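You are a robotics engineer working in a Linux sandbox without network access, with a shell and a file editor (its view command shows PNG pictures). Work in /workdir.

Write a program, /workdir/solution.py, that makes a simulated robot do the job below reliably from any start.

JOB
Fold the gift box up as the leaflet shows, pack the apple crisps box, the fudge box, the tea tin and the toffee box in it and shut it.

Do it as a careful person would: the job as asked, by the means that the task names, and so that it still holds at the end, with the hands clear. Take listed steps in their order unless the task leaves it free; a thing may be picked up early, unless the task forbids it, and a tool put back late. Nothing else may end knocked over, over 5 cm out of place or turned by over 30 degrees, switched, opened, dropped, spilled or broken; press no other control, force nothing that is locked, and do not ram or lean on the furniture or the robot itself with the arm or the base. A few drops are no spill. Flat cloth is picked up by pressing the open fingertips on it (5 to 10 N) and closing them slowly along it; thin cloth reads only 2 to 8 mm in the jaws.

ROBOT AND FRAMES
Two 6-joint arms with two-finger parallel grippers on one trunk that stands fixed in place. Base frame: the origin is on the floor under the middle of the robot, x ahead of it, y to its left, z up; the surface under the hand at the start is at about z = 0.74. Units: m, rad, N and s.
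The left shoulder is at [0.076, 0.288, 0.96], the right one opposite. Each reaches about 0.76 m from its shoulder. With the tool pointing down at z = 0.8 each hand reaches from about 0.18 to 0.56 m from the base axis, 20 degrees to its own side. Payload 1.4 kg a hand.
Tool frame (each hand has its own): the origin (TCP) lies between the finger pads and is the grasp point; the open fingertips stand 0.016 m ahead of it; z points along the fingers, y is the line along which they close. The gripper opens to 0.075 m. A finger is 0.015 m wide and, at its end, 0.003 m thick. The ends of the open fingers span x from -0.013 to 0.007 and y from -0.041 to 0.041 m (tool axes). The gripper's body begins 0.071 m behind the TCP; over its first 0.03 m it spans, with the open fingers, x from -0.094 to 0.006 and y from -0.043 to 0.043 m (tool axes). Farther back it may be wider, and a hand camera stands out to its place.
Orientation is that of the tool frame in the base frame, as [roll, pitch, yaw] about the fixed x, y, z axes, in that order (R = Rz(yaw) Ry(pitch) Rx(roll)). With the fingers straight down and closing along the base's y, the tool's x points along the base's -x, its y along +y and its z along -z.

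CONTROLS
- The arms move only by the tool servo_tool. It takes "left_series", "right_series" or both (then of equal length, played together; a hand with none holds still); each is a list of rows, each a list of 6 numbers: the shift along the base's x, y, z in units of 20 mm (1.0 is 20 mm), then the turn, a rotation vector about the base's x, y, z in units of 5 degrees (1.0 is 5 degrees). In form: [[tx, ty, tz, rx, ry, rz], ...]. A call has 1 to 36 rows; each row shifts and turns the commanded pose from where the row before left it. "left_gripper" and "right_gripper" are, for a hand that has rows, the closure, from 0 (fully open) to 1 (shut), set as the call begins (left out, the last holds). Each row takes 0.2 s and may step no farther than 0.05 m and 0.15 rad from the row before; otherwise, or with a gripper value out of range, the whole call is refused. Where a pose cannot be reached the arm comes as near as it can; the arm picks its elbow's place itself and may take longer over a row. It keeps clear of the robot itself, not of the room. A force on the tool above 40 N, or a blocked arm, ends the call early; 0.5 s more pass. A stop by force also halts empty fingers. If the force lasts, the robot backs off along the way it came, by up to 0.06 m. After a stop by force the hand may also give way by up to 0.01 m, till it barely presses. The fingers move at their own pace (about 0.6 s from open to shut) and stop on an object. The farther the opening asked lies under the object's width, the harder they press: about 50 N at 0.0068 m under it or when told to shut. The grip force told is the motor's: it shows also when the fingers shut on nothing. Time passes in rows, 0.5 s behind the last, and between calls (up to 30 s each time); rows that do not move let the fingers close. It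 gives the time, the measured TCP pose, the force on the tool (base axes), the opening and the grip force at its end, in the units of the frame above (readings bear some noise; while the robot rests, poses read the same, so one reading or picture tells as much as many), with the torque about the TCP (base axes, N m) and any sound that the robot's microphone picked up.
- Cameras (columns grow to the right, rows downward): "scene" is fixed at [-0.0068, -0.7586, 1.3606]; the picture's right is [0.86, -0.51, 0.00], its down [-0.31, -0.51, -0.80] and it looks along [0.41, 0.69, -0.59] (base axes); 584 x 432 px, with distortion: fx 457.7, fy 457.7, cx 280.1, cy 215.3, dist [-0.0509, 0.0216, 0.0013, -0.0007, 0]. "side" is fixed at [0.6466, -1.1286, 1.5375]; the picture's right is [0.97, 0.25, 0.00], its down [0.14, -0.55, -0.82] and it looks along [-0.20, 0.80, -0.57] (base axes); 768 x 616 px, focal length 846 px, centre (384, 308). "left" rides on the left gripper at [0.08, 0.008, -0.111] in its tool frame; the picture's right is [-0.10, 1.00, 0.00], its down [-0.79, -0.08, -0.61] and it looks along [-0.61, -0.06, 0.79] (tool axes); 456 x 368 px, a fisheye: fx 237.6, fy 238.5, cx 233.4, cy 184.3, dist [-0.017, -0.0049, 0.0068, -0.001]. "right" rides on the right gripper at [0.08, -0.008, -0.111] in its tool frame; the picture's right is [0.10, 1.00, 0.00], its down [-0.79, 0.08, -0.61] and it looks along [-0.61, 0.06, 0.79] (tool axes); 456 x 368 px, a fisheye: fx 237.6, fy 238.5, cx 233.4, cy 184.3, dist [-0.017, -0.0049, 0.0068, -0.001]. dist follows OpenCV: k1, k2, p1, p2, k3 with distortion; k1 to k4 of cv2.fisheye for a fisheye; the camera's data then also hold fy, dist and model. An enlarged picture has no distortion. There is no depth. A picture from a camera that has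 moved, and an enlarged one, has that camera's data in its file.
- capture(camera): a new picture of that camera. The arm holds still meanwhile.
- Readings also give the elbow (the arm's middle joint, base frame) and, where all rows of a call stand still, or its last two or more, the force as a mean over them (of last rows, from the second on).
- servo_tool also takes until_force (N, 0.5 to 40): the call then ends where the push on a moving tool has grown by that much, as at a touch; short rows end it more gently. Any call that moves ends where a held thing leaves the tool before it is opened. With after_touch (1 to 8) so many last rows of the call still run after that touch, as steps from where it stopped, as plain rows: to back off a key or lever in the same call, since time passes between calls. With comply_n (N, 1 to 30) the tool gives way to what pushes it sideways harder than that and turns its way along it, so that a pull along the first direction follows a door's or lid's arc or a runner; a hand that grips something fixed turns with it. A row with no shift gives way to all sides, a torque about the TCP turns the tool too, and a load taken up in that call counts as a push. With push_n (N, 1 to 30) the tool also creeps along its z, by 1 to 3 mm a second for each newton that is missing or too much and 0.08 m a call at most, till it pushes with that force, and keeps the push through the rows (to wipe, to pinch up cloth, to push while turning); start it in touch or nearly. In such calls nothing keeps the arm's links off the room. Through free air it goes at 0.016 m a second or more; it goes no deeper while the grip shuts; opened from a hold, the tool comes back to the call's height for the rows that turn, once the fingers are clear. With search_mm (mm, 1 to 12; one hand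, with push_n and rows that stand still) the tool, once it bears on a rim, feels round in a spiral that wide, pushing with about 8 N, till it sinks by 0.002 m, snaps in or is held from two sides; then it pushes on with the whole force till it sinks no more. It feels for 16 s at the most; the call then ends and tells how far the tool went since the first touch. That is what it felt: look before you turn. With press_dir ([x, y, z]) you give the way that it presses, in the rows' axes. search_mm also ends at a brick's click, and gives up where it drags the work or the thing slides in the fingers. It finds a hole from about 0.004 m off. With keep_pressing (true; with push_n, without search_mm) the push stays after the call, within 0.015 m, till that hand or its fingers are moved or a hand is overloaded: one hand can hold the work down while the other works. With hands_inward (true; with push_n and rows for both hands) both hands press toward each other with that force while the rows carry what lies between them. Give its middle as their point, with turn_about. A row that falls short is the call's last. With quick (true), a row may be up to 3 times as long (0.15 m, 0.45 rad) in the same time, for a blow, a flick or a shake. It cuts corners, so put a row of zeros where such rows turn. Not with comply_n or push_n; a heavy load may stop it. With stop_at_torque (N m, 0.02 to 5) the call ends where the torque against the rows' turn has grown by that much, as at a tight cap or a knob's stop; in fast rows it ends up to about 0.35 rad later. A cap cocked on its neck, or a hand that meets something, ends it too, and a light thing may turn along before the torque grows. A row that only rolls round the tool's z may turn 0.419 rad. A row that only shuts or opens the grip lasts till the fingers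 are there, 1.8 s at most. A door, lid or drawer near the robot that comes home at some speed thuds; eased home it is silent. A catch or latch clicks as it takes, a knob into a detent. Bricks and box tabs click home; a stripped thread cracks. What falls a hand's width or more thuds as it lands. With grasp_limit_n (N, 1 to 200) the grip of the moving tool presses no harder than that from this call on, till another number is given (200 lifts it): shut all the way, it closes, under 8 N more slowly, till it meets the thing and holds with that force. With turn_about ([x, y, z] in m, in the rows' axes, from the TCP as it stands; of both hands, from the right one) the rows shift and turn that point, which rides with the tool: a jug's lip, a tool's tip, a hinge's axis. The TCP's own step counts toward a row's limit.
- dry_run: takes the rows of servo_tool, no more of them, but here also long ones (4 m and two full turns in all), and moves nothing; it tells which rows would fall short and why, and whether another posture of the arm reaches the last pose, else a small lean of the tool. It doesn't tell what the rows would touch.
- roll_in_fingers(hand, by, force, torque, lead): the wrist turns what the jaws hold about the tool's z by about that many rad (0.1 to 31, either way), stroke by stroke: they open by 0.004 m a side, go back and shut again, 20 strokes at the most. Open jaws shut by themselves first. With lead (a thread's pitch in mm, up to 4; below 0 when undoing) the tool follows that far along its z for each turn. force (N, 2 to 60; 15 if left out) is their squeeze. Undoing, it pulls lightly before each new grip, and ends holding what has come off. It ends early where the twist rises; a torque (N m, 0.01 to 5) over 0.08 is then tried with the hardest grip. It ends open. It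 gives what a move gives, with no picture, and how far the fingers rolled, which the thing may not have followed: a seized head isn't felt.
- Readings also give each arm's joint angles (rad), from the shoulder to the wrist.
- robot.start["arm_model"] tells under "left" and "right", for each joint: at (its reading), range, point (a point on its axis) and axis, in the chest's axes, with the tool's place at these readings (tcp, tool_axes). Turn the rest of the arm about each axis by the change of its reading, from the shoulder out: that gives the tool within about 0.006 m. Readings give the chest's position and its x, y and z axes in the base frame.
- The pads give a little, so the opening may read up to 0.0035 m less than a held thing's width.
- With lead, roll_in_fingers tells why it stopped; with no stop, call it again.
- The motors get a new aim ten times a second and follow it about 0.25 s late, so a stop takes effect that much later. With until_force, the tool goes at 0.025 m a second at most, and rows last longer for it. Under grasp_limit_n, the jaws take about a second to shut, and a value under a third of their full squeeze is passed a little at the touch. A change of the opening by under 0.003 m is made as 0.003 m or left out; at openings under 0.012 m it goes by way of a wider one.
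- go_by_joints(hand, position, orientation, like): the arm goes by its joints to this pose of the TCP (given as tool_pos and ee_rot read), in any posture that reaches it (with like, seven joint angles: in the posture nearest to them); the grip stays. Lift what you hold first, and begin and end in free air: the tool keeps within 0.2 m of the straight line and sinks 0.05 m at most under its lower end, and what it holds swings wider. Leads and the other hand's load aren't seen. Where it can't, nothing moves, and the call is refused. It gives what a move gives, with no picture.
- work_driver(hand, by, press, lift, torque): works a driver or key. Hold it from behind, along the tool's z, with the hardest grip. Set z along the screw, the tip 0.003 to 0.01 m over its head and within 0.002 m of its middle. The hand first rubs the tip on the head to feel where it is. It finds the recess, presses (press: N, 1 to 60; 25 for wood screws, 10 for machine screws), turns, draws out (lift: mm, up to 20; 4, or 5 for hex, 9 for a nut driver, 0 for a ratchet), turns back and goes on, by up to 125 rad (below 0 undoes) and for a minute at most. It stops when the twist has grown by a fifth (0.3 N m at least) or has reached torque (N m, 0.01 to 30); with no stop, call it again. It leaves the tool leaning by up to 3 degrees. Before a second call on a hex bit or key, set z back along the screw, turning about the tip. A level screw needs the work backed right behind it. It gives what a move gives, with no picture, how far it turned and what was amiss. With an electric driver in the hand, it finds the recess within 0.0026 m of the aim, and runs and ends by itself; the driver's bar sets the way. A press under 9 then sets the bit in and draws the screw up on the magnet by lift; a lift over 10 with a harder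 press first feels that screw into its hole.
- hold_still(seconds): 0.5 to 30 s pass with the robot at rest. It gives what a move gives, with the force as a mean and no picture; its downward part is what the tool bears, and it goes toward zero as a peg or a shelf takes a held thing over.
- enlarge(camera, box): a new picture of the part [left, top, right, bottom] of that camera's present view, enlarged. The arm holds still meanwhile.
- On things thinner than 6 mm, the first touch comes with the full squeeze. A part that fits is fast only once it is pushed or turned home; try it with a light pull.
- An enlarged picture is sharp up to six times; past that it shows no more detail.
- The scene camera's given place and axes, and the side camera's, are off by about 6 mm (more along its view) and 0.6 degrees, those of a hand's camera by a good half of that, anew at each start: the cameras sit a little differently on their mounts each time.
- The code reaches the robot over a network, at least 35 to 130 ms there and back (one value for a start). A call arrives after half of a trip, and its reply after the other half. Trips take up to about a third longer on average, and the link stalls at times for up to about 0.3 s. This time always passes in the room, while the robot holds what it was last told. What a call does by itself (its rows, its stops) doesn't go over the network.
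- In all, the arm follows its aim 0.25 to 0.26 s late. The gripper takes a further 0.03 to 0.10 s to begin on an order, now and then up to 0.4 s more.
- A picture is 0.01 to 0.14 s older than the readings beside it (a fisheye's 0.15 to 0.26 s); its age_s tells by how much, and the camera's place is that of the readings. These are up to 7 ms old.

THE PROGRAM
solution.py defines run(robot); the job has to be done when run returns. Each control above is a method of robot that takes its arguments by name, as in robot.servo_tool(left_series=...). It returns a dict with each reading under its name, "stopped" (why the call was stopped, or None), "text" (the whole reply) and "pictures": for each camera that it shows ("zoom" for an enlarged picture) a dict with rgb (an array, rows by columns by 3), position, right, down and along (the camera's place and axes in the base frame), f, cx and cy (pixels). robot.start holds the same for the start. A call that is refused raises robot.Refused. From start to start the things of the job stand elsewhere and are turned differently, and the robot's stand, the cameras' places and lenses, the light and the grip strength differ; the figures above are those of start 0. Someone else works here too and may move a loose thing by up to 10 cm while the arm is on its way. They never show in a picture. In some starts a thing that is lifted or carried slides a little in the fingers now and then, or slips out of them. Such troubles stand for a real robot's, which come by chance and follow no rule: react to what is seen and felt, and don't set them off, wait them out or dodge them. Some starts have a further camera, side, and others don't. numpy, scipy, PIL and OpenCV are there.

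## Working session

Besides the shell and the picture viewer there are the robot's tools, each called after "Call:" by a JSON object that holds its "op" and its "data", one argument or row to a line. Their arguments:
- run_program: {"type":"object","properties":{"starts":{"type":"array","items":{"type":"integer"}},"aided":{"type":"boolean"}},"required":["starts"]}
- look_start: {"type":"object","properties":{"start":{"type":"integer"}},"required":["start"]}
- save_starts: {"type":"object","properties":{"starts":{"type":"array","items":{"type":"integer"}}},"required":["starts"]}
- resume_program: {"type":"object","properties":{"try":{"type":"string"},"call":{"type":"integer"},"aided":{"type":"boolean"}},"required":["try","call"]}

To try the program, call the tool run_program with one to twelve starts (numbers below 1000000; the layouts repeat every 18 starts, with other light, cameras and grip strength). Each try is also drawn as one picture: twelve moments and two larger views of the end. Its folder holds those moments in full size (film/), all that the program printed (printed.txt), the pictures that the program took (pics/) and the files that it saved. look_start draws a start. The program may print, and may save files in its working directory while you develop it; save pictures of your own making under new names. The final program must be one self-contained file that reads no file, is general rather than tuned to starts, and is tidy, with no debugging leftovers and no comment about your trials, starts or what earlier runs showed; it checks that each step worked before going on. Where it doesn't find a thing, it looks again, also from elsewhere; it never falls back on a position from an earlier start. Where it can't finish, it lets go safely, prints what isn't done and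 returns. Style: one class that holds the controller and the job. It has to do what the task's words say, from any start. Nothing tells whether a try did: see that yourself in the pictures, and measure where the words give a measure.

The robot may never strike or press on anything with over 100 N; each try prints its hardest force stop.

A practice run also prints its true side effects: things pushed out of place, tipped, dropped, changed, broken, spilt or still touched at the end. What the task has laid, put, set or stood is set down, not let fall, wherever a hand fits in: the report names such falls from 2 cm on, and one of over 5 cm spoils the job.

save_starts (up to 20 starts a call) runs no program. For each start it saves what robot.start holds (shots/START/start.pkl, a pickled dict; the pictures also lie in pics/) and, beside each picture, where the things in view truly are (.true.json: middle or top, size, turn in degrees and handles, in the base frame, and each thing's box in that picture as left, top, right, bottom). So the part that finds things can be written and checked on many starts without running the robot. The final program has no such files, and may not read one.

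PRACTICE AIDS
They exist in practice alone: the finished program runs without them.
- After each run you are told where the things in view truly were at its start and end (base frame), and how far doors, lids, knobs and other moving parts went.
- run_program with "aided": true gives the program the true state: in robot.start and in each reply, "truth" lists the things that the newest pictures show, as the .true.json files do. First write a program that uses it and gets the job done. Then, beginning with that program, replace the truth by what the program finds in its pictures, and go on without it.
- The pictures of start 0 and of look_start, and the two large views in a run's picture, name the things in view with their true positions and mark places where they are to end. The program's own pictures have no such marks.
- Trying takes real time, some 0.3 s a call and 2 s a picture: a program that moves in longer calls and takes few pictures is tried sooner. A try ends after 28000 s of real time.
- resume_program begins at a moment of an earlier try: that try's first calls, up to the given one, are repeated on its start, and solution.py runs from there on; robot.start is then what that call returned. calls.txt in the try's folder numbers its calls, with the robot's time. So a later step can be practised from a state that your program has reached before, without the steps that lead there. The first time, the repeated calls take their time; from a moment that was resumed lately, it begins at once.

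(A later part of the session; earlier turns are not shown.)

Call:
{"op": "run_program", "data": {
  "starts": [1,2,3,4,6,10,11,12,13,15,16,17],
  "aided": true
}}

```text
start 1: the program ran to its end; ended at 1332 s after 893 calls; force stops 0; side effects: none; picture: runs/099_start1/film.png
truly, at the start (base frame, m): gift box middle [0.353, 0.136, 0.741], turned -106.0 degrees; apple crisps box middle [0.522, 0.425, 0.755], turned -43.0 degrees; gift box inside top [0.357, 0.135, 0.743], turned -106.0 degrees; fudge box middle [0.54, 0.287, 0.753], turned 6.0 degrees; tea tin middle [0.472, -0.351, 0.756], turned 117.0 degrees; toffee box middle [0.602, -0.275, 0.752], turned -156.0 degrees; gift box left outer wall middle [0.391, 0.265, 0.741], turned to 0.0 degrees (shut 90.0, open 0.0); gift box left front ear middle [0.301, 0.284, 0.741], turned to -0.0 degrees (shut 90.0, open 0.0); gift box left wall top middle [0.401, 0.299, 0.741], turned to 0.0 degrees (shut 90.0, open 0.0); gift box left inner wall middle [0.411, 0.332, 0.741], turned to 0.0 degrees (shut 90.0, open 0.0); gift box front wall middle [0.264, 0.162, 0.741], turned to 0.0 degrees (shut 90.0, open 0.0); gift box left back ear middle [0.477, 0.232, 0.741], turned to 0.0 degrees (shut 90.0, open 0.0); gift box back wall middle [0.443, 0.11, 0.741], turned to -0.0 degrees (shut 90.0, open 0.0); gift box left lid wing middle [0.564, 0.194, 0.741], turned to 0.0 degrees (shut 90.0, open 0.0); gift box right front ear middle [0.23, 0.039, 0.741], turned to -0.0 degrees (shut 90.0, open 0.0); gift box right outer wall middle [0.315, 0.006, 0.741], turned to 0.0 degrees (shut 90.0, open 0.0)
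truly, at the end (base frame, m): gift box middle [0.432, 0.0, 0.741], turned -95.0 degrees; apple crisps box middle [0.473, 0.043, 0.758], turned -95.0 degrees; gift box inside top [0.436, -0.001, 0.743], turned -95.0 degrees; fudge box middle [0.466, -0.035, 0.756], turned -94.0 degrees; tea tin middle [0.41, -0.04, 0.759], turned -99.0 degrees; toffee box middle [0.419, 0.035, 0.755], turned -97.0 degrees; gift box tuck flap middle [0.352, 0.007, 0.851], turned to -0.6 degrees (shut 90.0, open 0.0); gift box lid middle [0.435, -0.001, 0.823], turned to 70.4 degrees (shut 90.0, open 0.0); gift box front wall middle [0.371, 0.005, 0.773], turned to 89.9 degrees (shut 90.0, open 0.0); gift box right lid wing middle [0.418, -0.092, 0.801], turned to 88.6 degrees (shut 90.0, open 0.0); gift box right wall top middle [0.423, -0.1, 0.805], turned to 81.5 degrees (shut 90.0, open 0.0); gift box right front ear middle [0.389, -0.097, 0.772], turned to 89.6 degrees (shut 90.0, open 0.0); gift box left lid wing middle [0.436, 0.092, 0.801], turned to 88.6 degrees (shut 90.0, open 0.0); gift box left wall top middle [0.441, 0.099, 0.805], turned to 78.4 degrees (shut 90.0, open 0.0); gift box right inner wall middle [0.423, -0.096, 0.774], turned to 97.8 degrees (shut 90.0, open 0.0); gift box right outer wall middle [0.422, -0.103, 0.773], turned to 89.6 degrees (shut 90.0, open 0.0)
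truly, parts that move: gift box left outer wall turns from 90 (shut) to 0 (open) degrees: 0 at the start, 0 to 90.4 on the way, 89.7 at the end; gift box left front ear turns from 90 (shut) to 0 (open) degrees: -0 at the start, -78.9 to 172 on the way, 89.6 at the end; gift box left wall top turns from 90 (shut) to 0 (open) degrees: 0 at the start, 0 to 98.9 on the way, 78.4 at the end; gift box left inner wall turns from 90 (shut) to 0 (open) degrees: 0 at the start, -1.1 to 119.6 on the way, 100.8 at the end; gift box front wall turns from 90 (shut) to 0 (open) degrees: 0 at the start, 0 to 161.5 on the way, 89.9 at the end; gift box left back ear turns from 90 (shut) to 0 (open) degrees: 0 at the start, 0 to 172 on the way, 89.6 at the end; gift box back wall turns from 90 (shut) to 0 (open) degrees: -0 at the start, -0 to 92.2 on the way, 91.2 at the end; gift box left lid wing turns from 90 (shut) to 0 (open) degrees: 0 at the start, -4.8 to 98.8 on the way, 88.6 at the end
.   55.] true [0.401, -0.472, 0.752] -125.0 0 gaps 74.6 74.9
  [808] sight toffee box misfit 0.015 [ 400. -479.   55.] true [0.4, -0.472, 0.752] -125.0 0 gaps 74.6 39.8
  [816] set down: bw=90 fw=89 lbe=90 lfe=90 liw=101 low=90 lwt=78 rfe=90 riw=98 | err -1 1 -0.1 tilt 0 gaps 74.6 39.8
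    down r tip [-18.4  35.8  19.4] F [2.2 0.3 3. ] gap 39.8
  [821] fit r n 254 395 4 0.8 moved -4 0 2.2  | err -1.0 2.0 -1.3 bw=90 fw=89 rbe=90 rfe=90 riw=98 row=90 rwt=81
  seen toffee box 0.34706515
  [824] packed: bw=90 fw=89 rbe=90 rfe=90 riw=98 row=90 rwt=81 | err -1 2 -1.3 tilt 0 gaps 74.6 74.8
== pack_items  call 825  t=1197
  [829] fit l n 485 398 4 0.6 moved 3 1 -0.2 lid=1(0) | err -4.0 1.2 -1.1 lbe=90 lfe=90 liw=101 low=90 lwt=78 rwt=81
  [837] fit r n 637 395 8 1.3 moved -3 4 0.7 lid=1(0) | err -1.4 -2.5 -1.8 bw=90 lbe=90 lfe=90 liw=101 low=90 lwt=78
  [843] wings: lfe=90 liw=101 llw=95 low=90 lwt=78 rfe=90 riw=98 rlw=92 row=90 rwt=82 | err -0 -1 -1.5 tilt 0 gaps 2.1 2.1
  [849] fit r n 259 435 1 -0.4 moved -0 1 -0.4 lid=51(0) | err 1.1 -1.8 -0.1 bw=91 fw=89 lbe=90 lfe=90 lid=50 liw=101 llw=94 low=90 lwt=78
  [852] lid held: fw=89 lbe=90 lfe=90 lid=50 liw=101 llw=94 low=90 lwt=78 rlw=88 | err 1 -2 -0.1 tilt 0 gaps 2.0 63.8
  [857] propped: fw=89 lbe=90 lfe=90 lid=49 liw=101 llw=88 low=90 lwt=78 rlw=88 | err 1 -5 -0.1 tilt 0 gaps 0.0 64.0
  [864] flap: fw=89 lfe=90 liw=101 llw=99 low=90 lwt=78 rfe=90 rlw=89 rwt=82 tf=7 | err 1 -5 -0.1 tilt 0 gaps 0.0 38.1
  [868] carried: fw=90 lfe=90 lid=88 lwt=78 rfe=90 riw=98 rlw=89 row=90 rwt=82 | err 12 2 1.9 tilt 0 gaps 0.0 37.7
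  [873] shut: lfe=90 lid=70 liw=101 llw=89 low=90 lwt=78 rfe=90 rlw=89 rwt=82 | err -8 -6 -6.1 tilt 0 gaps 0.0 59.9
  [877] fit r n 244 426 -5 -5.8 moved -9 -6 -5.4 lid=71(1) | err 0.7 0.4 -0.7 bw=91 fw=90 lid=70 rbe=90 rfe=90 riw=98 rlw=89 row=90 rwt=82
  [883] fit r n 234 427 -5 -6.1 moved 1 0 -0.3 lid=72(0) | err 1.0 -1.1 -0.4 bw=91 fw=90 lid=70 rbe=90 rfe=90 riw=98 rlw=89 row=90 rwt=82
  [889] fit r n 222 431 -5 -5.2 moved 4 -1 0.9 lid=71(0) | err 2.0 -0.4 -0.3 bw=91 fw=90 lid=70 rbe=90 rfe=90 riw=98 rlw=89 row=90 rwt=82
Traceback (most recent call last):
  File "solution.py", line 1656, in go
    getattr(s, name)(*args)
    ~~~~~~~~~~~~~~~~^^^^^^^
  File "solution.py", line 1502, in shut_lid
    raise RuntimeError('the lid did not stay shut')
RuntimeError: the lid did not stay shut

  [893] failed: fw=90 lid=70 llw=89 lwt=78 rfe=90 riw=98 rlw=89 row=90 rwt=82 | err 2 -0 -0.3 tilt 0 gaps 0.0 0.0

start 2: the program ran to its end; ended at 1075 s after 710 calls; force stops 1, the hardest at 58 N; side effects: gift box right front ear is still touched; gift box right back ear is still touched; picture: runs/099_start2/film.png
truly, at the start (base frame, m): gift box middle [0.318, -0.043, 0.741], turned -59.0 degrees; apple crisps box middle [0.395, 0.31, 0.755], turned 5.0 degrees; gift box inside top [0.322, -0.041, 0.743], turned -59.0 degrees; fudge box middle [0.599, 0.378, 0.753], turned 95.0 degrees; tea tin middle [0.624, -0.303, 0.756], turned -35.0 degrees; toffee box middle [0.53, -0.193, 0.752], turned 110.0 degrees; gift box left lid wing middle [0.418, 0.151, 0.741], turned to 0.0 degrees (shut 90.0, open 0.0); gift box left back ear middle [0.332, 0.113, 0.741], turned to 0.0 degrees (shut 90.0, open 0.0); gift box left wall top middle [0.231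, 0.103, 0.741], turned to 0.0 degrees (shut 90.0, open 0.0); gift box left inner wall middle [0.214, 0.132, 0.741], turned to 0.0 degrees (shut 90.0, open 0.0); gift box left outer wall middle [0.249, 0.073, 0.741], turned to 0.0 degrees (shut 90.0, open 0.0); gift box lid middle [0.477, 0.051, 0.741], turned to -0.0 degrees (shut 90.0, open 0.0); gift box back wall middle [0.398, 0.005, 0.741], turned to -0.0 degrees (shut 90.0, open 0.0); gift box tuck flap middle [0.552, 0.096, 0.741], turned to -0.0 degrees (shut 90.0, open 0.0); gift box left front ear middle [0.174, 0.019, 0.741], turned to -0.0 degrees (shut 90.0, open 0.0); gift box right front ear middle [0.305, -0.2, 0.741], turned to -0.0 degrees (shut 90.0, open 0.0)
truly, at the end (base frame, m): gift box middle [0.414, 0.004, 0.741], turned -92.0 degrees; apple crisps box middle [0.304, 0.447, 0.755], turned -55.0 degrees; gift box inside top [0.418, 0.004, 0.743], turned -92.0 degrees; fudge box middle [0.413, 0.479, 0.753], turned -54.0 degrees; tea tin middle [0.414, -0.465, 0.756], turned -125.0 degrees; toffee box middle [0.305, -0.44, 0.752], turned 54.0 degrees; gift box right outer wall middle [0.409, -0.124, 0.761], turned to 37.9 degrees (shut 90.0, open 0.0); gift box right front ear middle [0.377, -0.096, 0.771], turned to 87.4 degrees (shut 90.0, open 0.0); gift box right back ear middle [0.443, -0.098, 0.771], turned to 88.0 degrees (shut 90.0, open 0.0); gift box right wall top middle [0.408, -0.15, 0.784], turned to 39.9 degrees (shut 90.0, open 0.0); gift box right inner wall middle [0.408, -0.157, 0.817], turned to 0.1 degrees (shut 90.0, open 0.0); gift box right lid wing middle [0.47, -0.113, 0.865], turned to -1.3 degrees (shut 90.0, open 0.0); gift box front wall middle [0.353, 0.006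, 0.773], turned to 91.3 degrees (shut 90.0, open 0.0); gift box back wall middle [0.474, 0.002, 0.773], turned to 91.3 degrees (shut 90.0, open 0.0); gift box left lid wing middle [0.478, 0.117, 0.865], turned to -1.4 degrees (shut 90.0, open 0.0); gift box lid middle [0.474, 0.002, 0.864], turned to -1.3 degrees (shut 90.0, open 0.0)
truly, parts that move: gift box left lid wing turns from 90 (shut) to 0 (open) degrees: 0 at the start, -4.8 to 0 on the way, -1.4 at the end; gift box left back ear turns from 90 (shut) to 0 (open) degrees: 0 at the start, 0 to 172 on the way, 89.6 at the end; gift box left wall top turns from 90 (shut) to 0 (open) degrees: 0 at the start, 0 to 111.9 on the way, 69.6 at the end; gift box left inner wall turns from 90 (shut) to 0 (open) degrees: 0 at the start, -2 to 112.3 on the way, 107.2 at the end; gift box left outer wall turns from 90 (shut) to 0 (open) degrees: 0 at the start, 0 to 90.4 on the way, 89.8 at the end; gift box lid turns from 90 (shut) to 0 (open) degrees: -0 at the start, -5.1 to -0 on the way, -1.3 at the end; gift box back wall turns from 90 (shut) to 0 (open) degrees: -0 at the start, -0 to 92.2 on the way, 91.3 at the end; gift box tuck flap turns from 90 (shut) to 0 (open) degrees: -0 at the start, -0 to -0 on the way, -0 at the end
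1: lbe=90 lfe=90 liw=106 low=90 lwt=70 rbe=88 rfe=87 row=38 rwt=40 | err 0 2 -0.1 tilt 0 gaps 13.0 2.3
    at l tip [-50.3 101.7  63.1] F [-6.1  1.8 28.3] gap 13.0
  [684] pressed 26: lbe=90 lfe=90 liw=107 low=90 lwt=70 rbe=88 rfe=87 row=38 rwt=40 | err 0 2 -0.1 tilt 0 gaps 13.9 2.3
    at l tip [-50.3 102.2  61.3] F [-5.5  1.5 31.8] gap 13.9
  [686] squeezed: lbe=90 lfe=90 liw=107 low=90 lwt=70 rbe=88 rfe=87 row=38 rwt=40 | err 0 1 -0.1 tilt 0 gaps 12.8 2.3
    at l tip [ 15.4 101.   16.2] F [0.4 0.  0.1] gap 12.8
0.8
  [690] squeezed: lbe=90 lfe=90 liw=111 low=90 lwt=69 rbe=88 rfe=87 row=38 rwt=40 | err -1 2 -0.1 tilt 0 gaps 9.0 2.3
    at l tip [ 13.9 102.8  17.9] F [-0.4  0.5  0. ] gap 9.0
11.3
  [692] pressed 6: lbe=90 lfe=90 liw=111 low=90 lwt=69 rbe=88 rfe=87 row=38 rwt=40 | err 0 2 -0.1 tilt 0 gaps 9.3 2.3
    at l tip [-48.1 102.4  68.9] F [-4.8  2.7 14.9] gap 9.3
  [694] pressed 11: lbe=90 lfe=90 liw=111 low=90 lwt=69 rbe=88 rfe=87 row=38 rwt=40 | err 0 2 -0.1 tilt 0 gaps 9.0 2.3
    at l tip [-49.3 101.7  67.7] F [-2.2  0.7 21.9] gap 9.0
  [696] pressed 16: lbe=90 lfe=90 liw=110 low=90 lwt=70 rbe=88 rfe=87 row=38 rwt=40 | err 0 2 -0.1 tilt 0 gaps 9.0 2.3
    at l tip [-49.9 101.5  66.6] F [-1.9  1.3 26.3] gap 9.0
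  [698] pressed 16: lbe=90 lfe=90 liw=107 low=90 lwt=70 rbe=88 rfe=87 row=38 rwt=40 | err 0 1 -0.1 tilt 0 gaps 13.3 2.3
    at l tip [-48.9 101.5  66.5] F [-6.5  2.3 24.9] gap 13.3
  [700] pressed 21: lbe=90 lfe=90 liw=106 low=90 lwt=70 rbe=88 rfe=87 row=38 rwt=40 | err 0 1 -0.1 tilt 0 gaps 13.3 2.3
    at l tip [-50.3 102.3  63. ] F [-6.1  2.2 28.2] gap 13.3
  [702] pressed 26: lbe=90 lfe=90 liw=107 low=90 lwt=70 rbe=88 rfe=87 row=38 rwt=40 | err 0 1 -0.1 tilt 0 gaps 14.2 2.3
    at l tip [-49.7 101.8  61.4] F [-5.5  2.  32.6] gap 14.2
  [705] latched 0: lbe=90 lfe=90 liw=107 low=90 lwt=70 rbe=88 rfe=87 row=38 rwt=40 | err 0 1 -0.1 tilt 0 gaps 30.2 2.3
  [709] fit l n 284 411 1 -2.3 moved 0 -0 -0.2  | err 0.6 -0.3 0.1 bw=91 fw=91 rbe=88 rfe=87 row=38 rwt=40
Traceback (most recent call last):
  File "solution.py", line 1656, in go
    getattr(s, name)(*args)
    ~~~~~~~~~~~~~~~~^^^^^^^
  File "solution.py", line 1322, in roll_sides
    self.close_side(first)
    ~~~~~~~~~~~~~~~^^^^^^^
  File "solution.py", line 1301, in close_side
    raise RuntimeError('the tabs of a side wall did not click')
RuntimeError: the tabs of a side wall did not click

  [710] failed: bw=91 fw=91 rbe=88 rfe=87 row=38 rwt=40 | err 1 -0 0.1 tilt 0 gaps 75.1 2.3

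start 3: the program ran to its end; ended at 611 s after 339 calls; force stops 0; side effects: gift box is still touched; picture: runs/099_start3/film.png
truly, at the start (base frame, m): gift box middle [0.404, -0.202, 0.741], turned -60.0 degrees; apple crisps box middle [0.638, 0.273, 0.755], turned -42.0 degrees; gift box inside top [0.408, -0.2, 0.743], turned -60.0 degrees; fudge box middle [0.512, 0.107, 0.753], turned 18.0 degrees; tea tin middle [0.645, -0.379, 0.756], turned 169.0 degrees; toffee box middle [0.626, -0.567, 0.752], turned 85.0 degrees; gift box right front ear middle [0.389, -0.358, 0.741], turned to -0.0 degrees (shut 90.0, open 0.0); gift box front wall middle [0.324, -0.249, 0.741], turned to 0.0 degrees (shut 90.0, open 0.0); gift box right wall top middle [0.49, -0.349, 0.741], turned to 0.0 degrees (shut 90.0, open 0.0); gift box right inner wall middle [0.507, -0.378, 0.741], turned to 0.0 degrees (shut 90.0, open 0.0); gift box right outer wall middle [0.472, -0.319, 0.741], turned to 0.0 degrees (shut 90.0, open 0.0)
truly, at the end (base frame, m): gift box middle [0.417, -0.013, 0.741], turned -101.0 degrees; apple crisps box middle [0.454, 0.463, 0.755], turned 126.0 degrees; gift box inside top [0.42, -0.014, 0.743], turned -101.0 degrees; fudge box middle [0.347, 0.437, 0.753], turned -58.0 degrees; tea tin middle [0.345, -0.483, 0.756], turned -126.0 degrees; toffee box middle [0.564, -0.486, 0.752], turned 85.0 degrees; gift box right front ear middle [0.36, -0.103, 0.775], turned to 91.6 degrees (shut 90.0, open 0.0); gift box front wall middle [0.352, -0.001, 0.772], turned to 82.3 degrees (shut 90.0, open 0.0); gift box left outer wall middle [0.442, 0.12, 0.742], turned to 0.1 degrees (shut 90.0, open 0.0); gift box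 left back ear middle [0.497, 0.073, 0.782], turned to 90.0 degrees (shut 90.0, open 0.0); gift box left front ear middle [0.36, 0.123, 0.769], turned to -35.2 degrees (shut 90.0, open 0.0); gift box back wall middle [0.499, -0.029, 0.764], turned to 45.6 degrees (shut 90.0, open 0.0); gift box left wall top middle [0.449, 0.154, 0.742], turned to 0.0 degrees (shut 90.0, open 0.0); gift box right outer wall middle [0.391, -0.146, 0.742], turned to 0.0 degrees (shut 90.0, open 0.0); gift box right back ear middle [0.46, -0.122, 0.782], turned to 91.4 degrees (shut 90.0, open 0.0); gift box right wall top middle [0.384, -0.18, 0.742], turned to 0.1 degrees (shut 90.0, open 0.0)
truly, parts that move: gift box right front ear turns from 90 (shut) to 0 (open) degrees: -0 at the start, -78.5 to 172 on the way, 91.6 at the end; gift box front wall turns from 90 (shut) to 0 (open) degrees: 0 at the start, 0 to 161.3 on the way, 82.3 at the end; gift box right wall top turns from 90 (shut) to 0 (open) degrees: 0 at the start, 0 to 0.1 on the way, 0.1 at the end; gift box right inner wall turns from 90 (shut) to 0 (open) degrees: 0 at the start, 0 to 0 on the way, 0 at the end; gift box right outer wall turns from 90 (shut) to 0 (open) degrees: 0 at the start, 0 to 1.5 on the way, 0 at the end; gift box left inner wall turns from 90 (shut) to 0 (open) degrees: 0 at the start, 0 to 0 on the way, -0 at the end; gift box left front ear turns from 90 (shut) to 0 (open) degrees: -0 at the start, -78.5 to 0.1 on the way, -35.2 at the end; gift box right back ear turns from 90 (shut) to 0 (open) degrees: 0 at the start, 0 to 172 on the way, 91.4 at the end
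0 rbe=90
== back_ears  call 231  t=414
  [234] fit r n 250 395 -5 0.2 moved 1 1 -0.0  | err -2.4 0.8 -0.0 lbe=90 rbe=90
  [242] stroke: bw=43 lbe=90 rbe=91 | err -12 0 2.2 tilt 0 gaps 0.0 1.9
  [245] fit l n 139 413 -10 -8.2 moved -11 -0 1.8 back=43(1) | err -1.5 0.2 0.4 bw=43 lbe=90 rbe=91
  [254] stroke: bw=86 lbe=90 rbe=91 | err -6 -3 0.2 tilt 0 gaps 2.2 26.0
  [257] fit r n 186 420 -13 -10.2 moved -4 -3 -0.2 back=86(0) | err -2.3 0.6 0.5 bw=86 lbe=90 rbe=91
  [266] stroke: bw=92 lbe=90 lid=-2 rbe=91 | err -3 -1 1.2 tilt 0 gaps 26.0 2.2
  [273] fit r n 231 422 -10 -8.7 moved -2 0 1.3 back=45(0) | err -0.8 0.1 -0.0 bw=46 lbe=90 rbe=91
== back_wall  call 274  t=478
  [277] fit l n 168 422 -10 -8.9 moved 1 0 -0.2 back=46(1) | err -1.6 -0.2 0.1 bw=46 lbe=90 rbe=91
  [284] fit r n 227 422 -9 -8.9 moved -0 1 0.0  | err -0.1 -2.9 0.1 bw=46 lbe=90
  [287] tipped: bw=47 fw=59 lbe=89 rbe=91 | err -31 3 1.1 tilt 59 gaps 2.2 0.0
    at l tip [-41.  100.  126.8] F [ 2.5 -0.5 -1.6] gap 2.2
  [296] fit r n 217 421 -10 -8.5 moved -0 -1 0.3 front=26(1) | err 0.3 -2.6 -0.2 bw=47 fw=27 lbe=90
  [303] overfolded: bw=47 fw=161 lbe=90 lfe=-78 rbe=91 rfe=-78 | err 0 -3 -0.2 tilt 0 gaps 0.0 39.4
    at r tip [  1.  -59.3  27.5] F [-4.9 -1.3 22.6] gap 39.4
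  [308] fit r n 193 421 -11 -8.9 moved -0 -1 -0.3 front=91(0) | err -0.5 -1.4 0.1 bw=46 fw=90 lbe=90 lfe=-41 rbe=91 rfe=-41
== front_wall  call 309  t=559
  [314] fit r n 197 419 -11 -8.7 moved -3 1 0.2  | err 2.1 -2.2 -0.1 bw=46 fw=90 lbe=90 lfe=-41 rbe=91 rfe=-41
  [319] tucked: bw=46 fw=89 lbe=90 lfe=-41 rbe=91 rfe=172 | err 2 -2 -0.1 tilt 0 gaps 0.0 3.1
  [323] fit r n 152 419 -12 -8.6 moved 1 -2 0.1  | err 1.3 -0.5 -0.1 bw=46 fw=83 lbe=90 lfe=-41 rbe=91 rfe=92
  [328] tucked: bw=46 fw=91 lbe=90 lfe=-41 rfe=99 | err 1 -0 -0.1 tilt 0 gaps 0.0 0.0
  [332] fit r n 157 419 -10 -10.2 moved 0 2 -1.6  | err 0.3 -0.6 0.4 bw=46 fw=83 lbe=90 lfe=-36 rbe=91 rfe=92
  [337] tucked: bw=46 fw=89 lbe=90 lfe=-36 rfe=100 | err 0 -1 0.4 tilt 0 gaps 0.0 0.0
Traceback (most recent call last):
  File "solution.py", line 1656, in go
    getattr(s, name)(*args)
    ~~~~~~~~~~~~~~~~^^^^^^^
  File "solution.py", line 1104, in front_ears
    self.tuck_front_ear(hand)
    ~~~~~~~~~~~~~~~~~~~^^^^^^
  File "solution.py", line 1097, in tuck_front_ear
    raise RuntimeError('a front ear could not be folded in')
RuntimeError: a front ear could not be folded in

  [339] failed: bw=46 fw=82 lbe=90 lfe=-35 rbe=91 rfe=92 | err -1 0 -0.6 tilt 0 gaps 0.0 34.1

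start 4: the program ran to its end; ended at 1031 s after 641 calls; force stops 0; side effects: gift toffee is still touched; gift box front is still touched; picture: runs/099_start4/film.png
truly, at the start (base frame, m): gift box middle [0.426, -0.054, 0.741], turned -56.0 degrees; apple crisps box middle [0.384, 0.227, 0.755], turned -172.0 degrees; gift box inside top [0.429, -0.051, 0.743], turned -56.0 degrees; fudge box middle [0.627, 0.295, 0.753], turned 179.0 degrees; tea tin middle [0.51, -0.407, 0.756], turned 159.0 degrees; toffee box middle [0.73, -0.201, 0.752], turned 44.0 degrees; gift box right front ear middle [0.422, -0.211, 0.741], turned to -0.0 degrees (shut 90.0, open 0.0); gift box front wall middle [0.349, -0.106, 0.741], turned to 0.0 degrees (shut 90.0, open 0.0); gift box right outer wall middle [0.502, -0.165, 0.741], turned to 0.0 degrees (shut 90.0, open 0.0); gift box right wall top middle [0.522, -0.194, 0.741], turned to 0.0 degrees (shut 90.0, open 0.0); gift box right inner wall middle [0.541, -0.222, 0.741], turned to 0.0 degrees (shut 90.0, open 0.0); gift box left front ear middle [0.278, 0.0, 0.741], turned to -0.0 degrees (shut 90.0, open 0.0); gift box right back ear middle [0.574, -0.107, 0.741], turned to 0.0 degrees (shut 90.0, open 0.0); gift box back wall middle [0.503, -0.001, 0.741], turned to -0.0 degrees (shut 90.0, open 0.0); gift box left outer wall middle [0.35, 0.058, 0.741], turned to 0.0 degrees (shut 90.0, open 0.0); gift box left wall top middle [0.33, 0.086, 0.741], turned to 0.0 degrees (shut 90.0, open 0.0)
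truly, at the end (base frame, m): gift box middle [0.397, -0.004, 0.741], turned -94.0 degrees; apple crisps box middle [0.429, 0.035, 0.758], turned 85.0 degrees; gift box inside top [0.401, -0.004, 0.743], turned -94.0 degrees; fudge box middle [0.433, -0.039, 0.756], turned -94.0 degrees; tea tin middle [0.379, -0.044, 0.759], turned 86.0 degrees; toffee box middle [0.369, 0.028, 0.79], turned 88.0 degrees; gift box front wall middle [0.336, 0.001, 0.773], turned to 89.9 degrees (shut 90.0, open 0.0); gift box left front ear middle [0.37, 0.099, 0.772], turned to 89.6 degrees (shut 90.0, open 0.0); gift box left wall top middle [0.404, 0.096, 0.805], turned to 79.3 degrees (shut 90.0, open 0.0); gift box left inner wall middle [0.404, 0.092, 0.775], turned to 99.9 degrees (shut 90.0, open 0.0); gift box left outer wall middle [0.405, 0.1, 0.773], turned to 89.7 degrees (shut 90.0, open 0.0); gift box left back ear middle [0.438, 0.094, 0.772], turned to 89.6 degrees (shut 90.0, open 0.0); gift box back wall middle [0.458, -0.008, 0.773], turned to 89.7 degrees (shut 90.0, open 0.0); gift box lid middle [0.459, -0.008, 0.864], turned to -0.3 degrees (shut 90.0, open 0.0); gift box right inner wall middle [0.39, -0.1, 0.773], turned to 89.1 degrees (shut 90.0, open 0.0); gift box right front ear middle [0.356, -0.101, 0.772], turned to 89.5 degrees (shut 90.0, open 0.0)
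truly, parts that move: gift box right front ear turns from 90 (shut) to 0 (open) degrees: -0 at the start, -77.8 to 172 on the way, 89.5 at the end; gift box front wall turns from 90 (shut) to 0 (open) degrees: 0 at the start, 0 to 161.1 on the way, 89.9 at the end; gift box right outer wall turns from 90 (shut) to 0 (open) degrees: 0 at the start, 0 to 90.4 on the way, 89.6 at the end; gift box right wall top turns from 90 (shut) to 0 (open) degrees: 0 at the start, 0 to 99.6 on the way, 90.3 at the end; gift box right inner wall turns from 90 (shut) to 0 (open) degrees: 0 at the start, -1.3 to 110.7 on the way, 89.1 at the end; gift box left front ear turns from 90 (shut) to 0 (open) degrees: -0 at the start, -77.8 to 172 on the way, 89.6 at the end; gift box right back ear turns from 90 (shut) to 0 (open) degrees: 0 at the start, 0 to 172 on the way, 89.5 at the end; gift box back wall turns from 90 (shut) to 0 (open) degrees: -0 at the start, -0.1 to 92.2 on the way, 89.7 at the end
gaps 74.8 74.5
  [568] sight fudge box misfit 0.013 [466. 472. 125.] true [0.473, 0.474, 0.753] -55.0 0 gaps 74.8 74.5
  [576] sight fudge box misfit 0.012 [467. 472. 125.] true [0.473, 0.474, 0.753] -55.0 0 gaps 41.4 74.5
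  [584] set down: bw=90 fw=90 liw=100 rbe=90 rfe=90 riw=89 row=90 rwt=90 | err -3 -2 0.8 tilt 0 gaps 41.4 74.5
    down l tip [ 27.  -36.1  26.8] F [-0.6  0.4  3.5] gap 41.4
  [589] fit l n 225 405 -5 -3.5 moved -1 -1 -0.2  | err -3.0 -1.3 0.0 bw=90 fw=90 lbe=90 lfe=90 liw=100 low=90 lwt=79
  seen fudge box 0.21617573
  [592] packed: bw=90 fw=90 lbe=90 lfe=90 liw=100 low=90 lwt=79 | err -3 -1 0.0 tilt 0 gaps 75.0 74.5
  [596] sight tea tin misfit 0.032 [ 360. -448.   51.] true [0.365, -0.441, 0.756] 51.0 0 gaps 75.0 74.5
  [599] sight tea tin misfit 0.026 [ 360. -448.   51.] true [0.365, -0.441, 0.756] 51.0 0 gaps 75.0 74.5
  [605] sight tea tin misfit 0.032 [ 356. -445.   53.] true [0.361, -0.438, 0.756] 51.0 0 gaps 75.0 43.7
  [611] set down: bw=90 fw=89 liw=100 rbe=90 rfe=90 riw=89 row=90 rwt=90 | err -7 -1 0.0 tilt 0 gaps 75.0 43.7
    down r tip [-22.8 -53.1  16.5] F [-0.8 -2.7  7.7] gap 43.7
  [616] fit r n 225 393 -8 -3.7 moved -12 -3 -0.2  | err -2.1 -0.0 0.2 bw=90 fw=89 rbe=90 rfe=90 riw=89 row=90 rwt=90
  seen tea tin 0.2683312
  [619] packed: bw=90 fw=89 rbe=90 rfe=90 riw=89 row=90 rwt=90 | err -2 -0 0.2 tilt 0 gaps 75.0 74.8
  [623] sight toffee box misfit 0.015 [ 464. -449.   56.] true [0.468, -0.441, 0.752] 56.0 0 gaps 75.0 74.8
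  [626] sight toffee box misfit 0.014 [ 464. -449.   55.] true [0.468, -0.441, 0.752] 56.0 0 gaps 75.0 74.8
  [634] sight toffee box misfit 0.014 [ 464. -448.   56.] true [0.469, -0.442, 0.752] 56.0 0 gaps 75.0 39.5
  [640] set down: bw=90 fw=90 lbe=90 lfe=90 liw=100 low=90 lwt=79 rfe=90 riw=89 | err -2 -0 0.2 tilt 0 gaps 75.0 39.5
    down r tip [-30.6  29.8  41.1] F [ 0.8  2.1 13. ] gap 39.5
*args)
    ~~~~~~~~~~~~~~~~^^^^^^^
  File "solution.py", line 1386, in pack_items
    stowed = self.stow(hand, name, u, v, lean)
  File "solution.py", line 1367, in stow
    self.require((self.pose(hand)[0] - pose(0)[0])[2] < 14, 'the %s did not go into the box' % name)
    ~~~~~~~~~~~~^^^^^^^^^^^^^^^^^^^^^^^^^^^^^^^^^^^^^^^^^^^^^^^^^^^^^^^^^^^^^^^^^^^^^^^^^^^^^^^^^^^^
  File "solution.py", line 398, in require
    raise RuntimeError(trouble)
RuntimeError: the toffee box did not go into the box

  [641] failed: bw=90 fw=90 lbe=90 lfe=90 liw=100 low=90 lwt=79 rfe=90 riw=89 | err -2 -0 0.2 tilt 0 gaps 75.0 39.5

start 6: the program ran to its end; ended at 1087 s after 686 calls; force stops 1, the hardest at 40 N; side effects: none; picture: runs/099_start6/film.png
truly, at the start (base frame, m): gift box middle [0.388, -0.132, 0.741], turned -64.0 degrees; apple crisps box middle [0.586, 0.159, 0.755], turned 161.0 degrees; gift box inside top [0.392, -0.13, 0.743], turned -64.0 degrees; fudge box middle [0.328, 0.277, 0.753], turned -89.0 degrees; tea tin middle [0.637, -0.442, 0.756], turned -158.0 degrees; toffee box middle [0.356, -0.412, 0.752], turned -166.0 degrees; gift box left inner wall middle [0.299, 0.052, 0.741], turned to 0.0 degrees (shut 90.0, open 0.0); gift box left wall top middle [0.314, 0.021, 0.741], turned to 0.0 degrees (shut 90.0, open 0.0); gift box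 left outer wall middle [0.329, -0.01, 0.741], turned to 0.0 degrees (shut 90.0, open 0.0); gift box left front ear middle [0.25, -0.057, 0.741], turned to -0.0 degrees (shut 90.0, open 0.0); gift box left back ear middle [0.415, 0.023, 0.741], turned to 0.0 degrees (shut 90.0, open 0.0); gift box front wall middle [0.305, -0.172, 0.741], turned to 0.0 degrees (shut 90.0, open 0.0); gift box right front ear middle [0.361, -0.286, 0.741], turned to -0.0 degrees (shut 90.0, open 0.0); gift box right outer wall middle [0.447, -0.253, 0.741], turned to 0.0 degrees (shut 90.0, open 0.0); gift box right wall top middle [0.462, -0.284, 0.741], turned to 0.0 degrees (shut 90.0, open 0.0); gift box right inner wall middle [0.477, -0.315, 0.741], turned to 0.0 degrees (shut 90.0, open 0.0)
truly, at the end (base frame, m): gift box middle [0.447, 0.0, 0.741], turned -91.0 degrees; apple crisps box middle [0.484, 0.043, 0.758], turned -89.0 degrees; gift box inside top [0.451, 0.0, 0.743], turned -91.0 degrees; fudge box middle [0.484, -0.03, 0.756], turned 91.0 degrees; tea tin middle [0.429, -0.041, 0.759], turned -89.0 degrees; toffee box middle [0.43, 0.035, 0.755], turned -91.0 degrees; gift box right wall top middle [0.445, -0.1, 0.804], turned to 92.4 degrees (shut 90.0, open 0.0); gift box left wall top middle [0.449, 0.1, 0.805], turned to 83.1 degrees (shut 90.0, open 0.0); gift box right front ear middle [0.41, -0.099, 0.772], turned to 89.5 degrees (shut 90.0, open 0.0); gift box left front ear middle [0.414, 0.101, 0.772], turned to 89.5 degrees (shut 90.0, open 0.0); gift box right outer wall middle [0.445, -0.103, 0.773], turned to 89.6 degrees (shut 90.0, open 0.0); gift box left outer wall middle [0.449, 0.104, 0.773], turned to 89.6 degrees (shut 90.0, open 0.0);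 gift box right inner wall middle [0.445, -0.096, 0.773], turned to 87.0 degrees (shut 90.0, open 0.0); gift box right lid wing middle [0.445, -0.092, 0.779], turned to 89.0 degrees (shut 90.0, open 0.0); gift box left inner wall middle [0.449, 0.097, 0.774], turned to 96.2 degrees (shut 90.0, open 0.0); gift box left lid wing middle [0.449, 0.093, 0.779], turned to 89.0 degrees (shut 90.0, open 0.0)
truly, parts that move: gift box left inner wall turns from 90 (shut) to 0 (open) degrees: 0 at the start, -0.9 to 110.7 on the way, 96.2 at the end; gift box left wall top turns from 90 (shut) to 0 (open) degrees: 0 at the start, 0 to 92 on the way, 83.1 at the end; gift box left outer wall turns from 90 (shut) to 0 (open) degrees: 0 at the start, 0 to 90.4 on the way, 89.6 at the end; gift box left front ear turns from 90 (shut) to 0 (open) degrees: -0 at the start, -78.6 to 172 on the way, 89.5 at the end; gift box left back ear turns from 90 (shut) to 0 (open) degrees: 0 at the start, 0 to 172 on the way, 89.6 at the end; gift box front wall turns from 90 (shut) to 0 (open) degrees: 0 at the start, 0 to 161.3 on the way, 89.2 at the end; gift box right front ear turns from 90 (shut) to 0 (open) degrees: -0 at the start, -78.6 to 172 on the way, 89.5 at the end; gift box right outer wall turns from 90 (shut) to 0 (open) degrees: 0 at the start, 0 to 90.4 on the way, 89.6 at the end
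.0 bw=90 fw=89 rbe=90 rfe=90 riw=87 row=90 rwt=92
  seen tea tin 0.26166514
  [597] packed: bw=90 fw=89 rbe=90 rfe=90 riw=87 row=90 rwt=92 | err -2 1 -1.0 tilt 0 gaps 74.9 74.9
  [601] sight toffee box misfit 0.014 [ 322. -445.   55.] true [0.329, -0.441, 0.752] -125.0 0 gaps 74.9 74.9
  [604] sight toffee box misfit 0.013 [ 322. -445.   55.] true [0.329, -0.441, 0.752] -125.0 0 gaps 74.9 74.9
  [612] sight toffee box misfit 0.014 [ 323. -444.   55.] true [0.33, -0.441, 0.752] -125.0 0 gaps 74.9 39.4
  [620] set down: bw=90 fw=89 lbe=90 lfe=90 liw=101 low=90 lwt=78 rfe=90 riw=87 | err -3 1 0.0 tilt 0 gaps 74.9 39.4
    down r tip [-21.2  36.9  17.2] F [2.4 2.5 2.3] gap 39.4
  [625] fit r n 215 398 -6 1.5 moved -3 -0 1.6  | err -1.7 2.7 -0.5 bw=90 fw=89 rbe=90 rfe=90 riw=87 row=90 rwt=92
  seen toffee box 0.4129032
  [628] packed: bw=90 fw=89 rbe=90 rfe=90 riw=87 row=90 rwt=92 | err -2 3 -0.5 tilt 0 gaps 74.9 75.1
== pack_items  call 629  t=994
  [633] fit l n 532 396 -6 0.4 moved -2 1 -1.1 lid=0(0) | err 0.5 2.1 0.5 lbe=90 liw=101 low=90 lwt=78 row=90 rwt=92
  [642] fit r n 595 399 -3 2.1 moved 3 3 1.7 lid=1(0) | err -2.3 -1.1 -1.2 bw=90 lbe=90 lfe=90 liw=101 low=90 lwt=78
  [649] wings: lfe=90 liw=101 llw=95 low=90 lwt=78 rfe=90 riw=87 rlw=93 row=90 rwt=92 | err 0 -1 -1.0 tilt 0 gaps 2.0 2.2
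  [655] fit r n 254 435 -1 0.5 moved -0 -1 0.5 lid=51(0) | err 1.8 0.8 -1.6 bw=91 fw=90 lbe=90 lfe=90 lid=51 liw=101 llw=95 low=90 lwt=78 tf=-6
  [658] lid held: fw=90 lbe=90 lfe=90 lid=50 liw=101 llw=95 low=90 lwt=78 rlw=88 tf=-6 | err 2 1 -0.6 tilt 0 gaps 2.0 63.5
  [663] propped: fw=90 lbe=90 lfe=90 lid=49 liw=101 llw=88 low=90 lwt=78 rlw=88 | err 3 -0 -1.6 tilt 0 gaps 0.0 63.5
  !! call 669 servo_tool stopped in row 3 (right hand): the held thing left the tool; the commanded pose is now the measured one []
  [671] flap: lbe=90 lfe=90 lid=52 liw=96 llw=89 low=90 lwt=83 rlw=88 rwt=92 tf=119 | err 4 -0 -1.6 tilt 0 gaps 0.0 38.5
  !! call 674 servo_tool stopped in row 10 (right hand): the held thing left the tool; the commanded pose is now the measured one []
  [676] carried: fw=90 lid=75 llw=89 lwt=83 rfe=90 riw=87 rlw=89 row=90 rwt=92 tf=108 | err 8 2 -1.6 tilt 0 gaps 0.0 38.0
  [681] shut: lbe=90 lfe=90 lid=91 liw=96 llw=89 low=90 lwt=83 rfe=90 rlw=89 rwt=92 | err 7 1 -1.6 tilt 0 gaps 0.0 59.9
  [685] fit r n 433 440 -0 -1.0 moved 5 1 -1.5 lid=88(0) | err 1.5 -0.3 -0.1 bw=91 fw=89 lid=91 rbe=90 rfe=90 riw=87 rlw=89 row=90 rwt=92 tf=89
== shut_lid  call 686  t=1087

start 10: the program ran to its end; ended at 1559 s after 979 calls; force stops 3, the hardest at 58 N; side effects: none; picture: runs/099_start10/film.png
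truly, at the start (base frame, m): gift box middle [0.45, -0.113, 0.741], turned -89.0 degrees; apple crisps box middle [0.632, 0.336, 0.755], turned 84.0 degrees; gift box inside top [0.454, -0.113, 0.743], turned -89.0 degrees; fudge box middle [0.504, 0.205, 0.753], turned -9.0 degrees; tea tin middle [0.453, -0.414, 0.756], turned 147.0 degrees; toffee box middle [0.737, -0.493, 0.752], turned -46.0 degrees; gift box right inner wall middle [0.453, -0.317, 0.741], turned to 0.0 degrees (shut 90.0, open 0.0); gift box right wall top middle [0.452, -0.283, 0.741], turned to 0.0 degrees (shut 90.0, open 0.0); gift box right front ear middle [0.36, -0.242, 0.741], turned to -0.0 degrees (shut 90.0, open 0.0); gift box right outer wall middle [0.452, -0.248, 0.741], turned to 0.0 degrees (shut 90.0, open 0.0); gift box left inner wall middle [0.447, 0.091, 0.741], turned to 0.0 degrees (shut 90.0, open 0.0)
truly, at the end (base frame, m): gift box middle [0.444, -0.017, 0.741], turned -95.0 degrees; apple crisps box middle [0.483, 0.027, 0.758], turned -92.0 degrees; gift box inside top [0.448, -0.017, 0.743], turned -95.0 degrees; fudge box middle [0.478, -0.047, 0.756], turned 87.0 degrees; tea tin middle [0.423, -0.055, 0.759], turned -93.0 degrees; toffee box middle [0.429, 0.019, 0.755], turned 83.0 degrees; gift box tuck flap middle [0.364, -0.01, 0.85], turned to -0.5 degrees (shut 90.0, open 0.0); gift box lid middle [0.447, -0.017, 0.823], turned to 71.0 degrees (shut 90.0, open 0.0); gift box front wall middle [0.383, -0.012, 0.773], turned to 90.0 degrees (shut 90.0, open 0.0); gift box right lid wing middle [0.431, -0.109, 0.801], turned to 88.6 degrees (shut 90.0, open 0.0); gift box right wall top middle [0.435, -0.117, 0.804], turned to 92.1 degrees (shut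 90.0, open 0.0); gift box right front ear middle [0.402, -0.114, 0.772], turned to 89.5 degrees (shut 90.0, open 0.0); gift box left lid wing middle [0.447, 0.076, 0.801], turned to 88.6 degrees (shut 90.0, open 0.0); gift box left wall top middle [0.453, 0.083, 0.805], turned to 78.4 degrees (shut 90.0, open 0.0); gift box right inner wall middle [0.436, -0.113, 0.773], turned to 87.2 degrees (shut 90.0, open 0.0); gift box right outer wall middle [0.435, -0.12, 0.773], turned to 89.6 degrees (shut 90.0, open 0.0)
truly, parts that move: gift box right inner wall turns from 90 (shut) to 0 (open) degrees: 0 at the start, -1.7 to 110.2 on the way, 87.2 at the end; gift box right wall top turns from 90 (shut) to 0 (open) degrees: 0 at the start, 0 to 107.1 on the way, 92.1 at the end; gift box right front ear turns from 90 (shut) to 0 (open) degrees: -0 at the start, -78.6 to 172 on the way, 89.5 at the end; gift box right outer wall turns from 90 (shut) to 0 (open) degrees: 0 at the start, 0 to 90.4 on the way, 89.6 at the end; gift box left inner wall turns from 90 (shut) to 0 (open) degrees: 0 at the start, -1.8 to 118.8 on the way, 100.8 at the end; gift box left wall top turns from 90 (shut) to 0 (open) degrees: 0 at the start, 0 to 110.6 on the way, 78.4 at the end; gift box left front ear turns from 90 (shut) to 0 (open) degrees: -0 at the start, -78.6 to 172 on the way, 89.6 at the end; gift box left outer wall turns from 90 (shut) to 0 (open) degrees: 0 at the start, 0 to 90.4 on the way, 89.7 at the end
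493, -0.478, 0.752] 56.0 0 gaps 74.7 74.7
  [892] sight toffee box misfit 0.016 [ 489. -476.   56.] true [0.493, -0.478, 0.752] 56.0 0 gaps 74.7 39.9
  [900] set down: bw=90 fw=89 lbe=90 lfe=90 liw=101 low=90 lwt=78 rfe=90 riw=87 | err -3 2 -0.0 tilt 0 gaps 74.7 39.9
    down r tip [-21.   34.   16.8] F [-2.4 -3.1  3.2] gap 39.9
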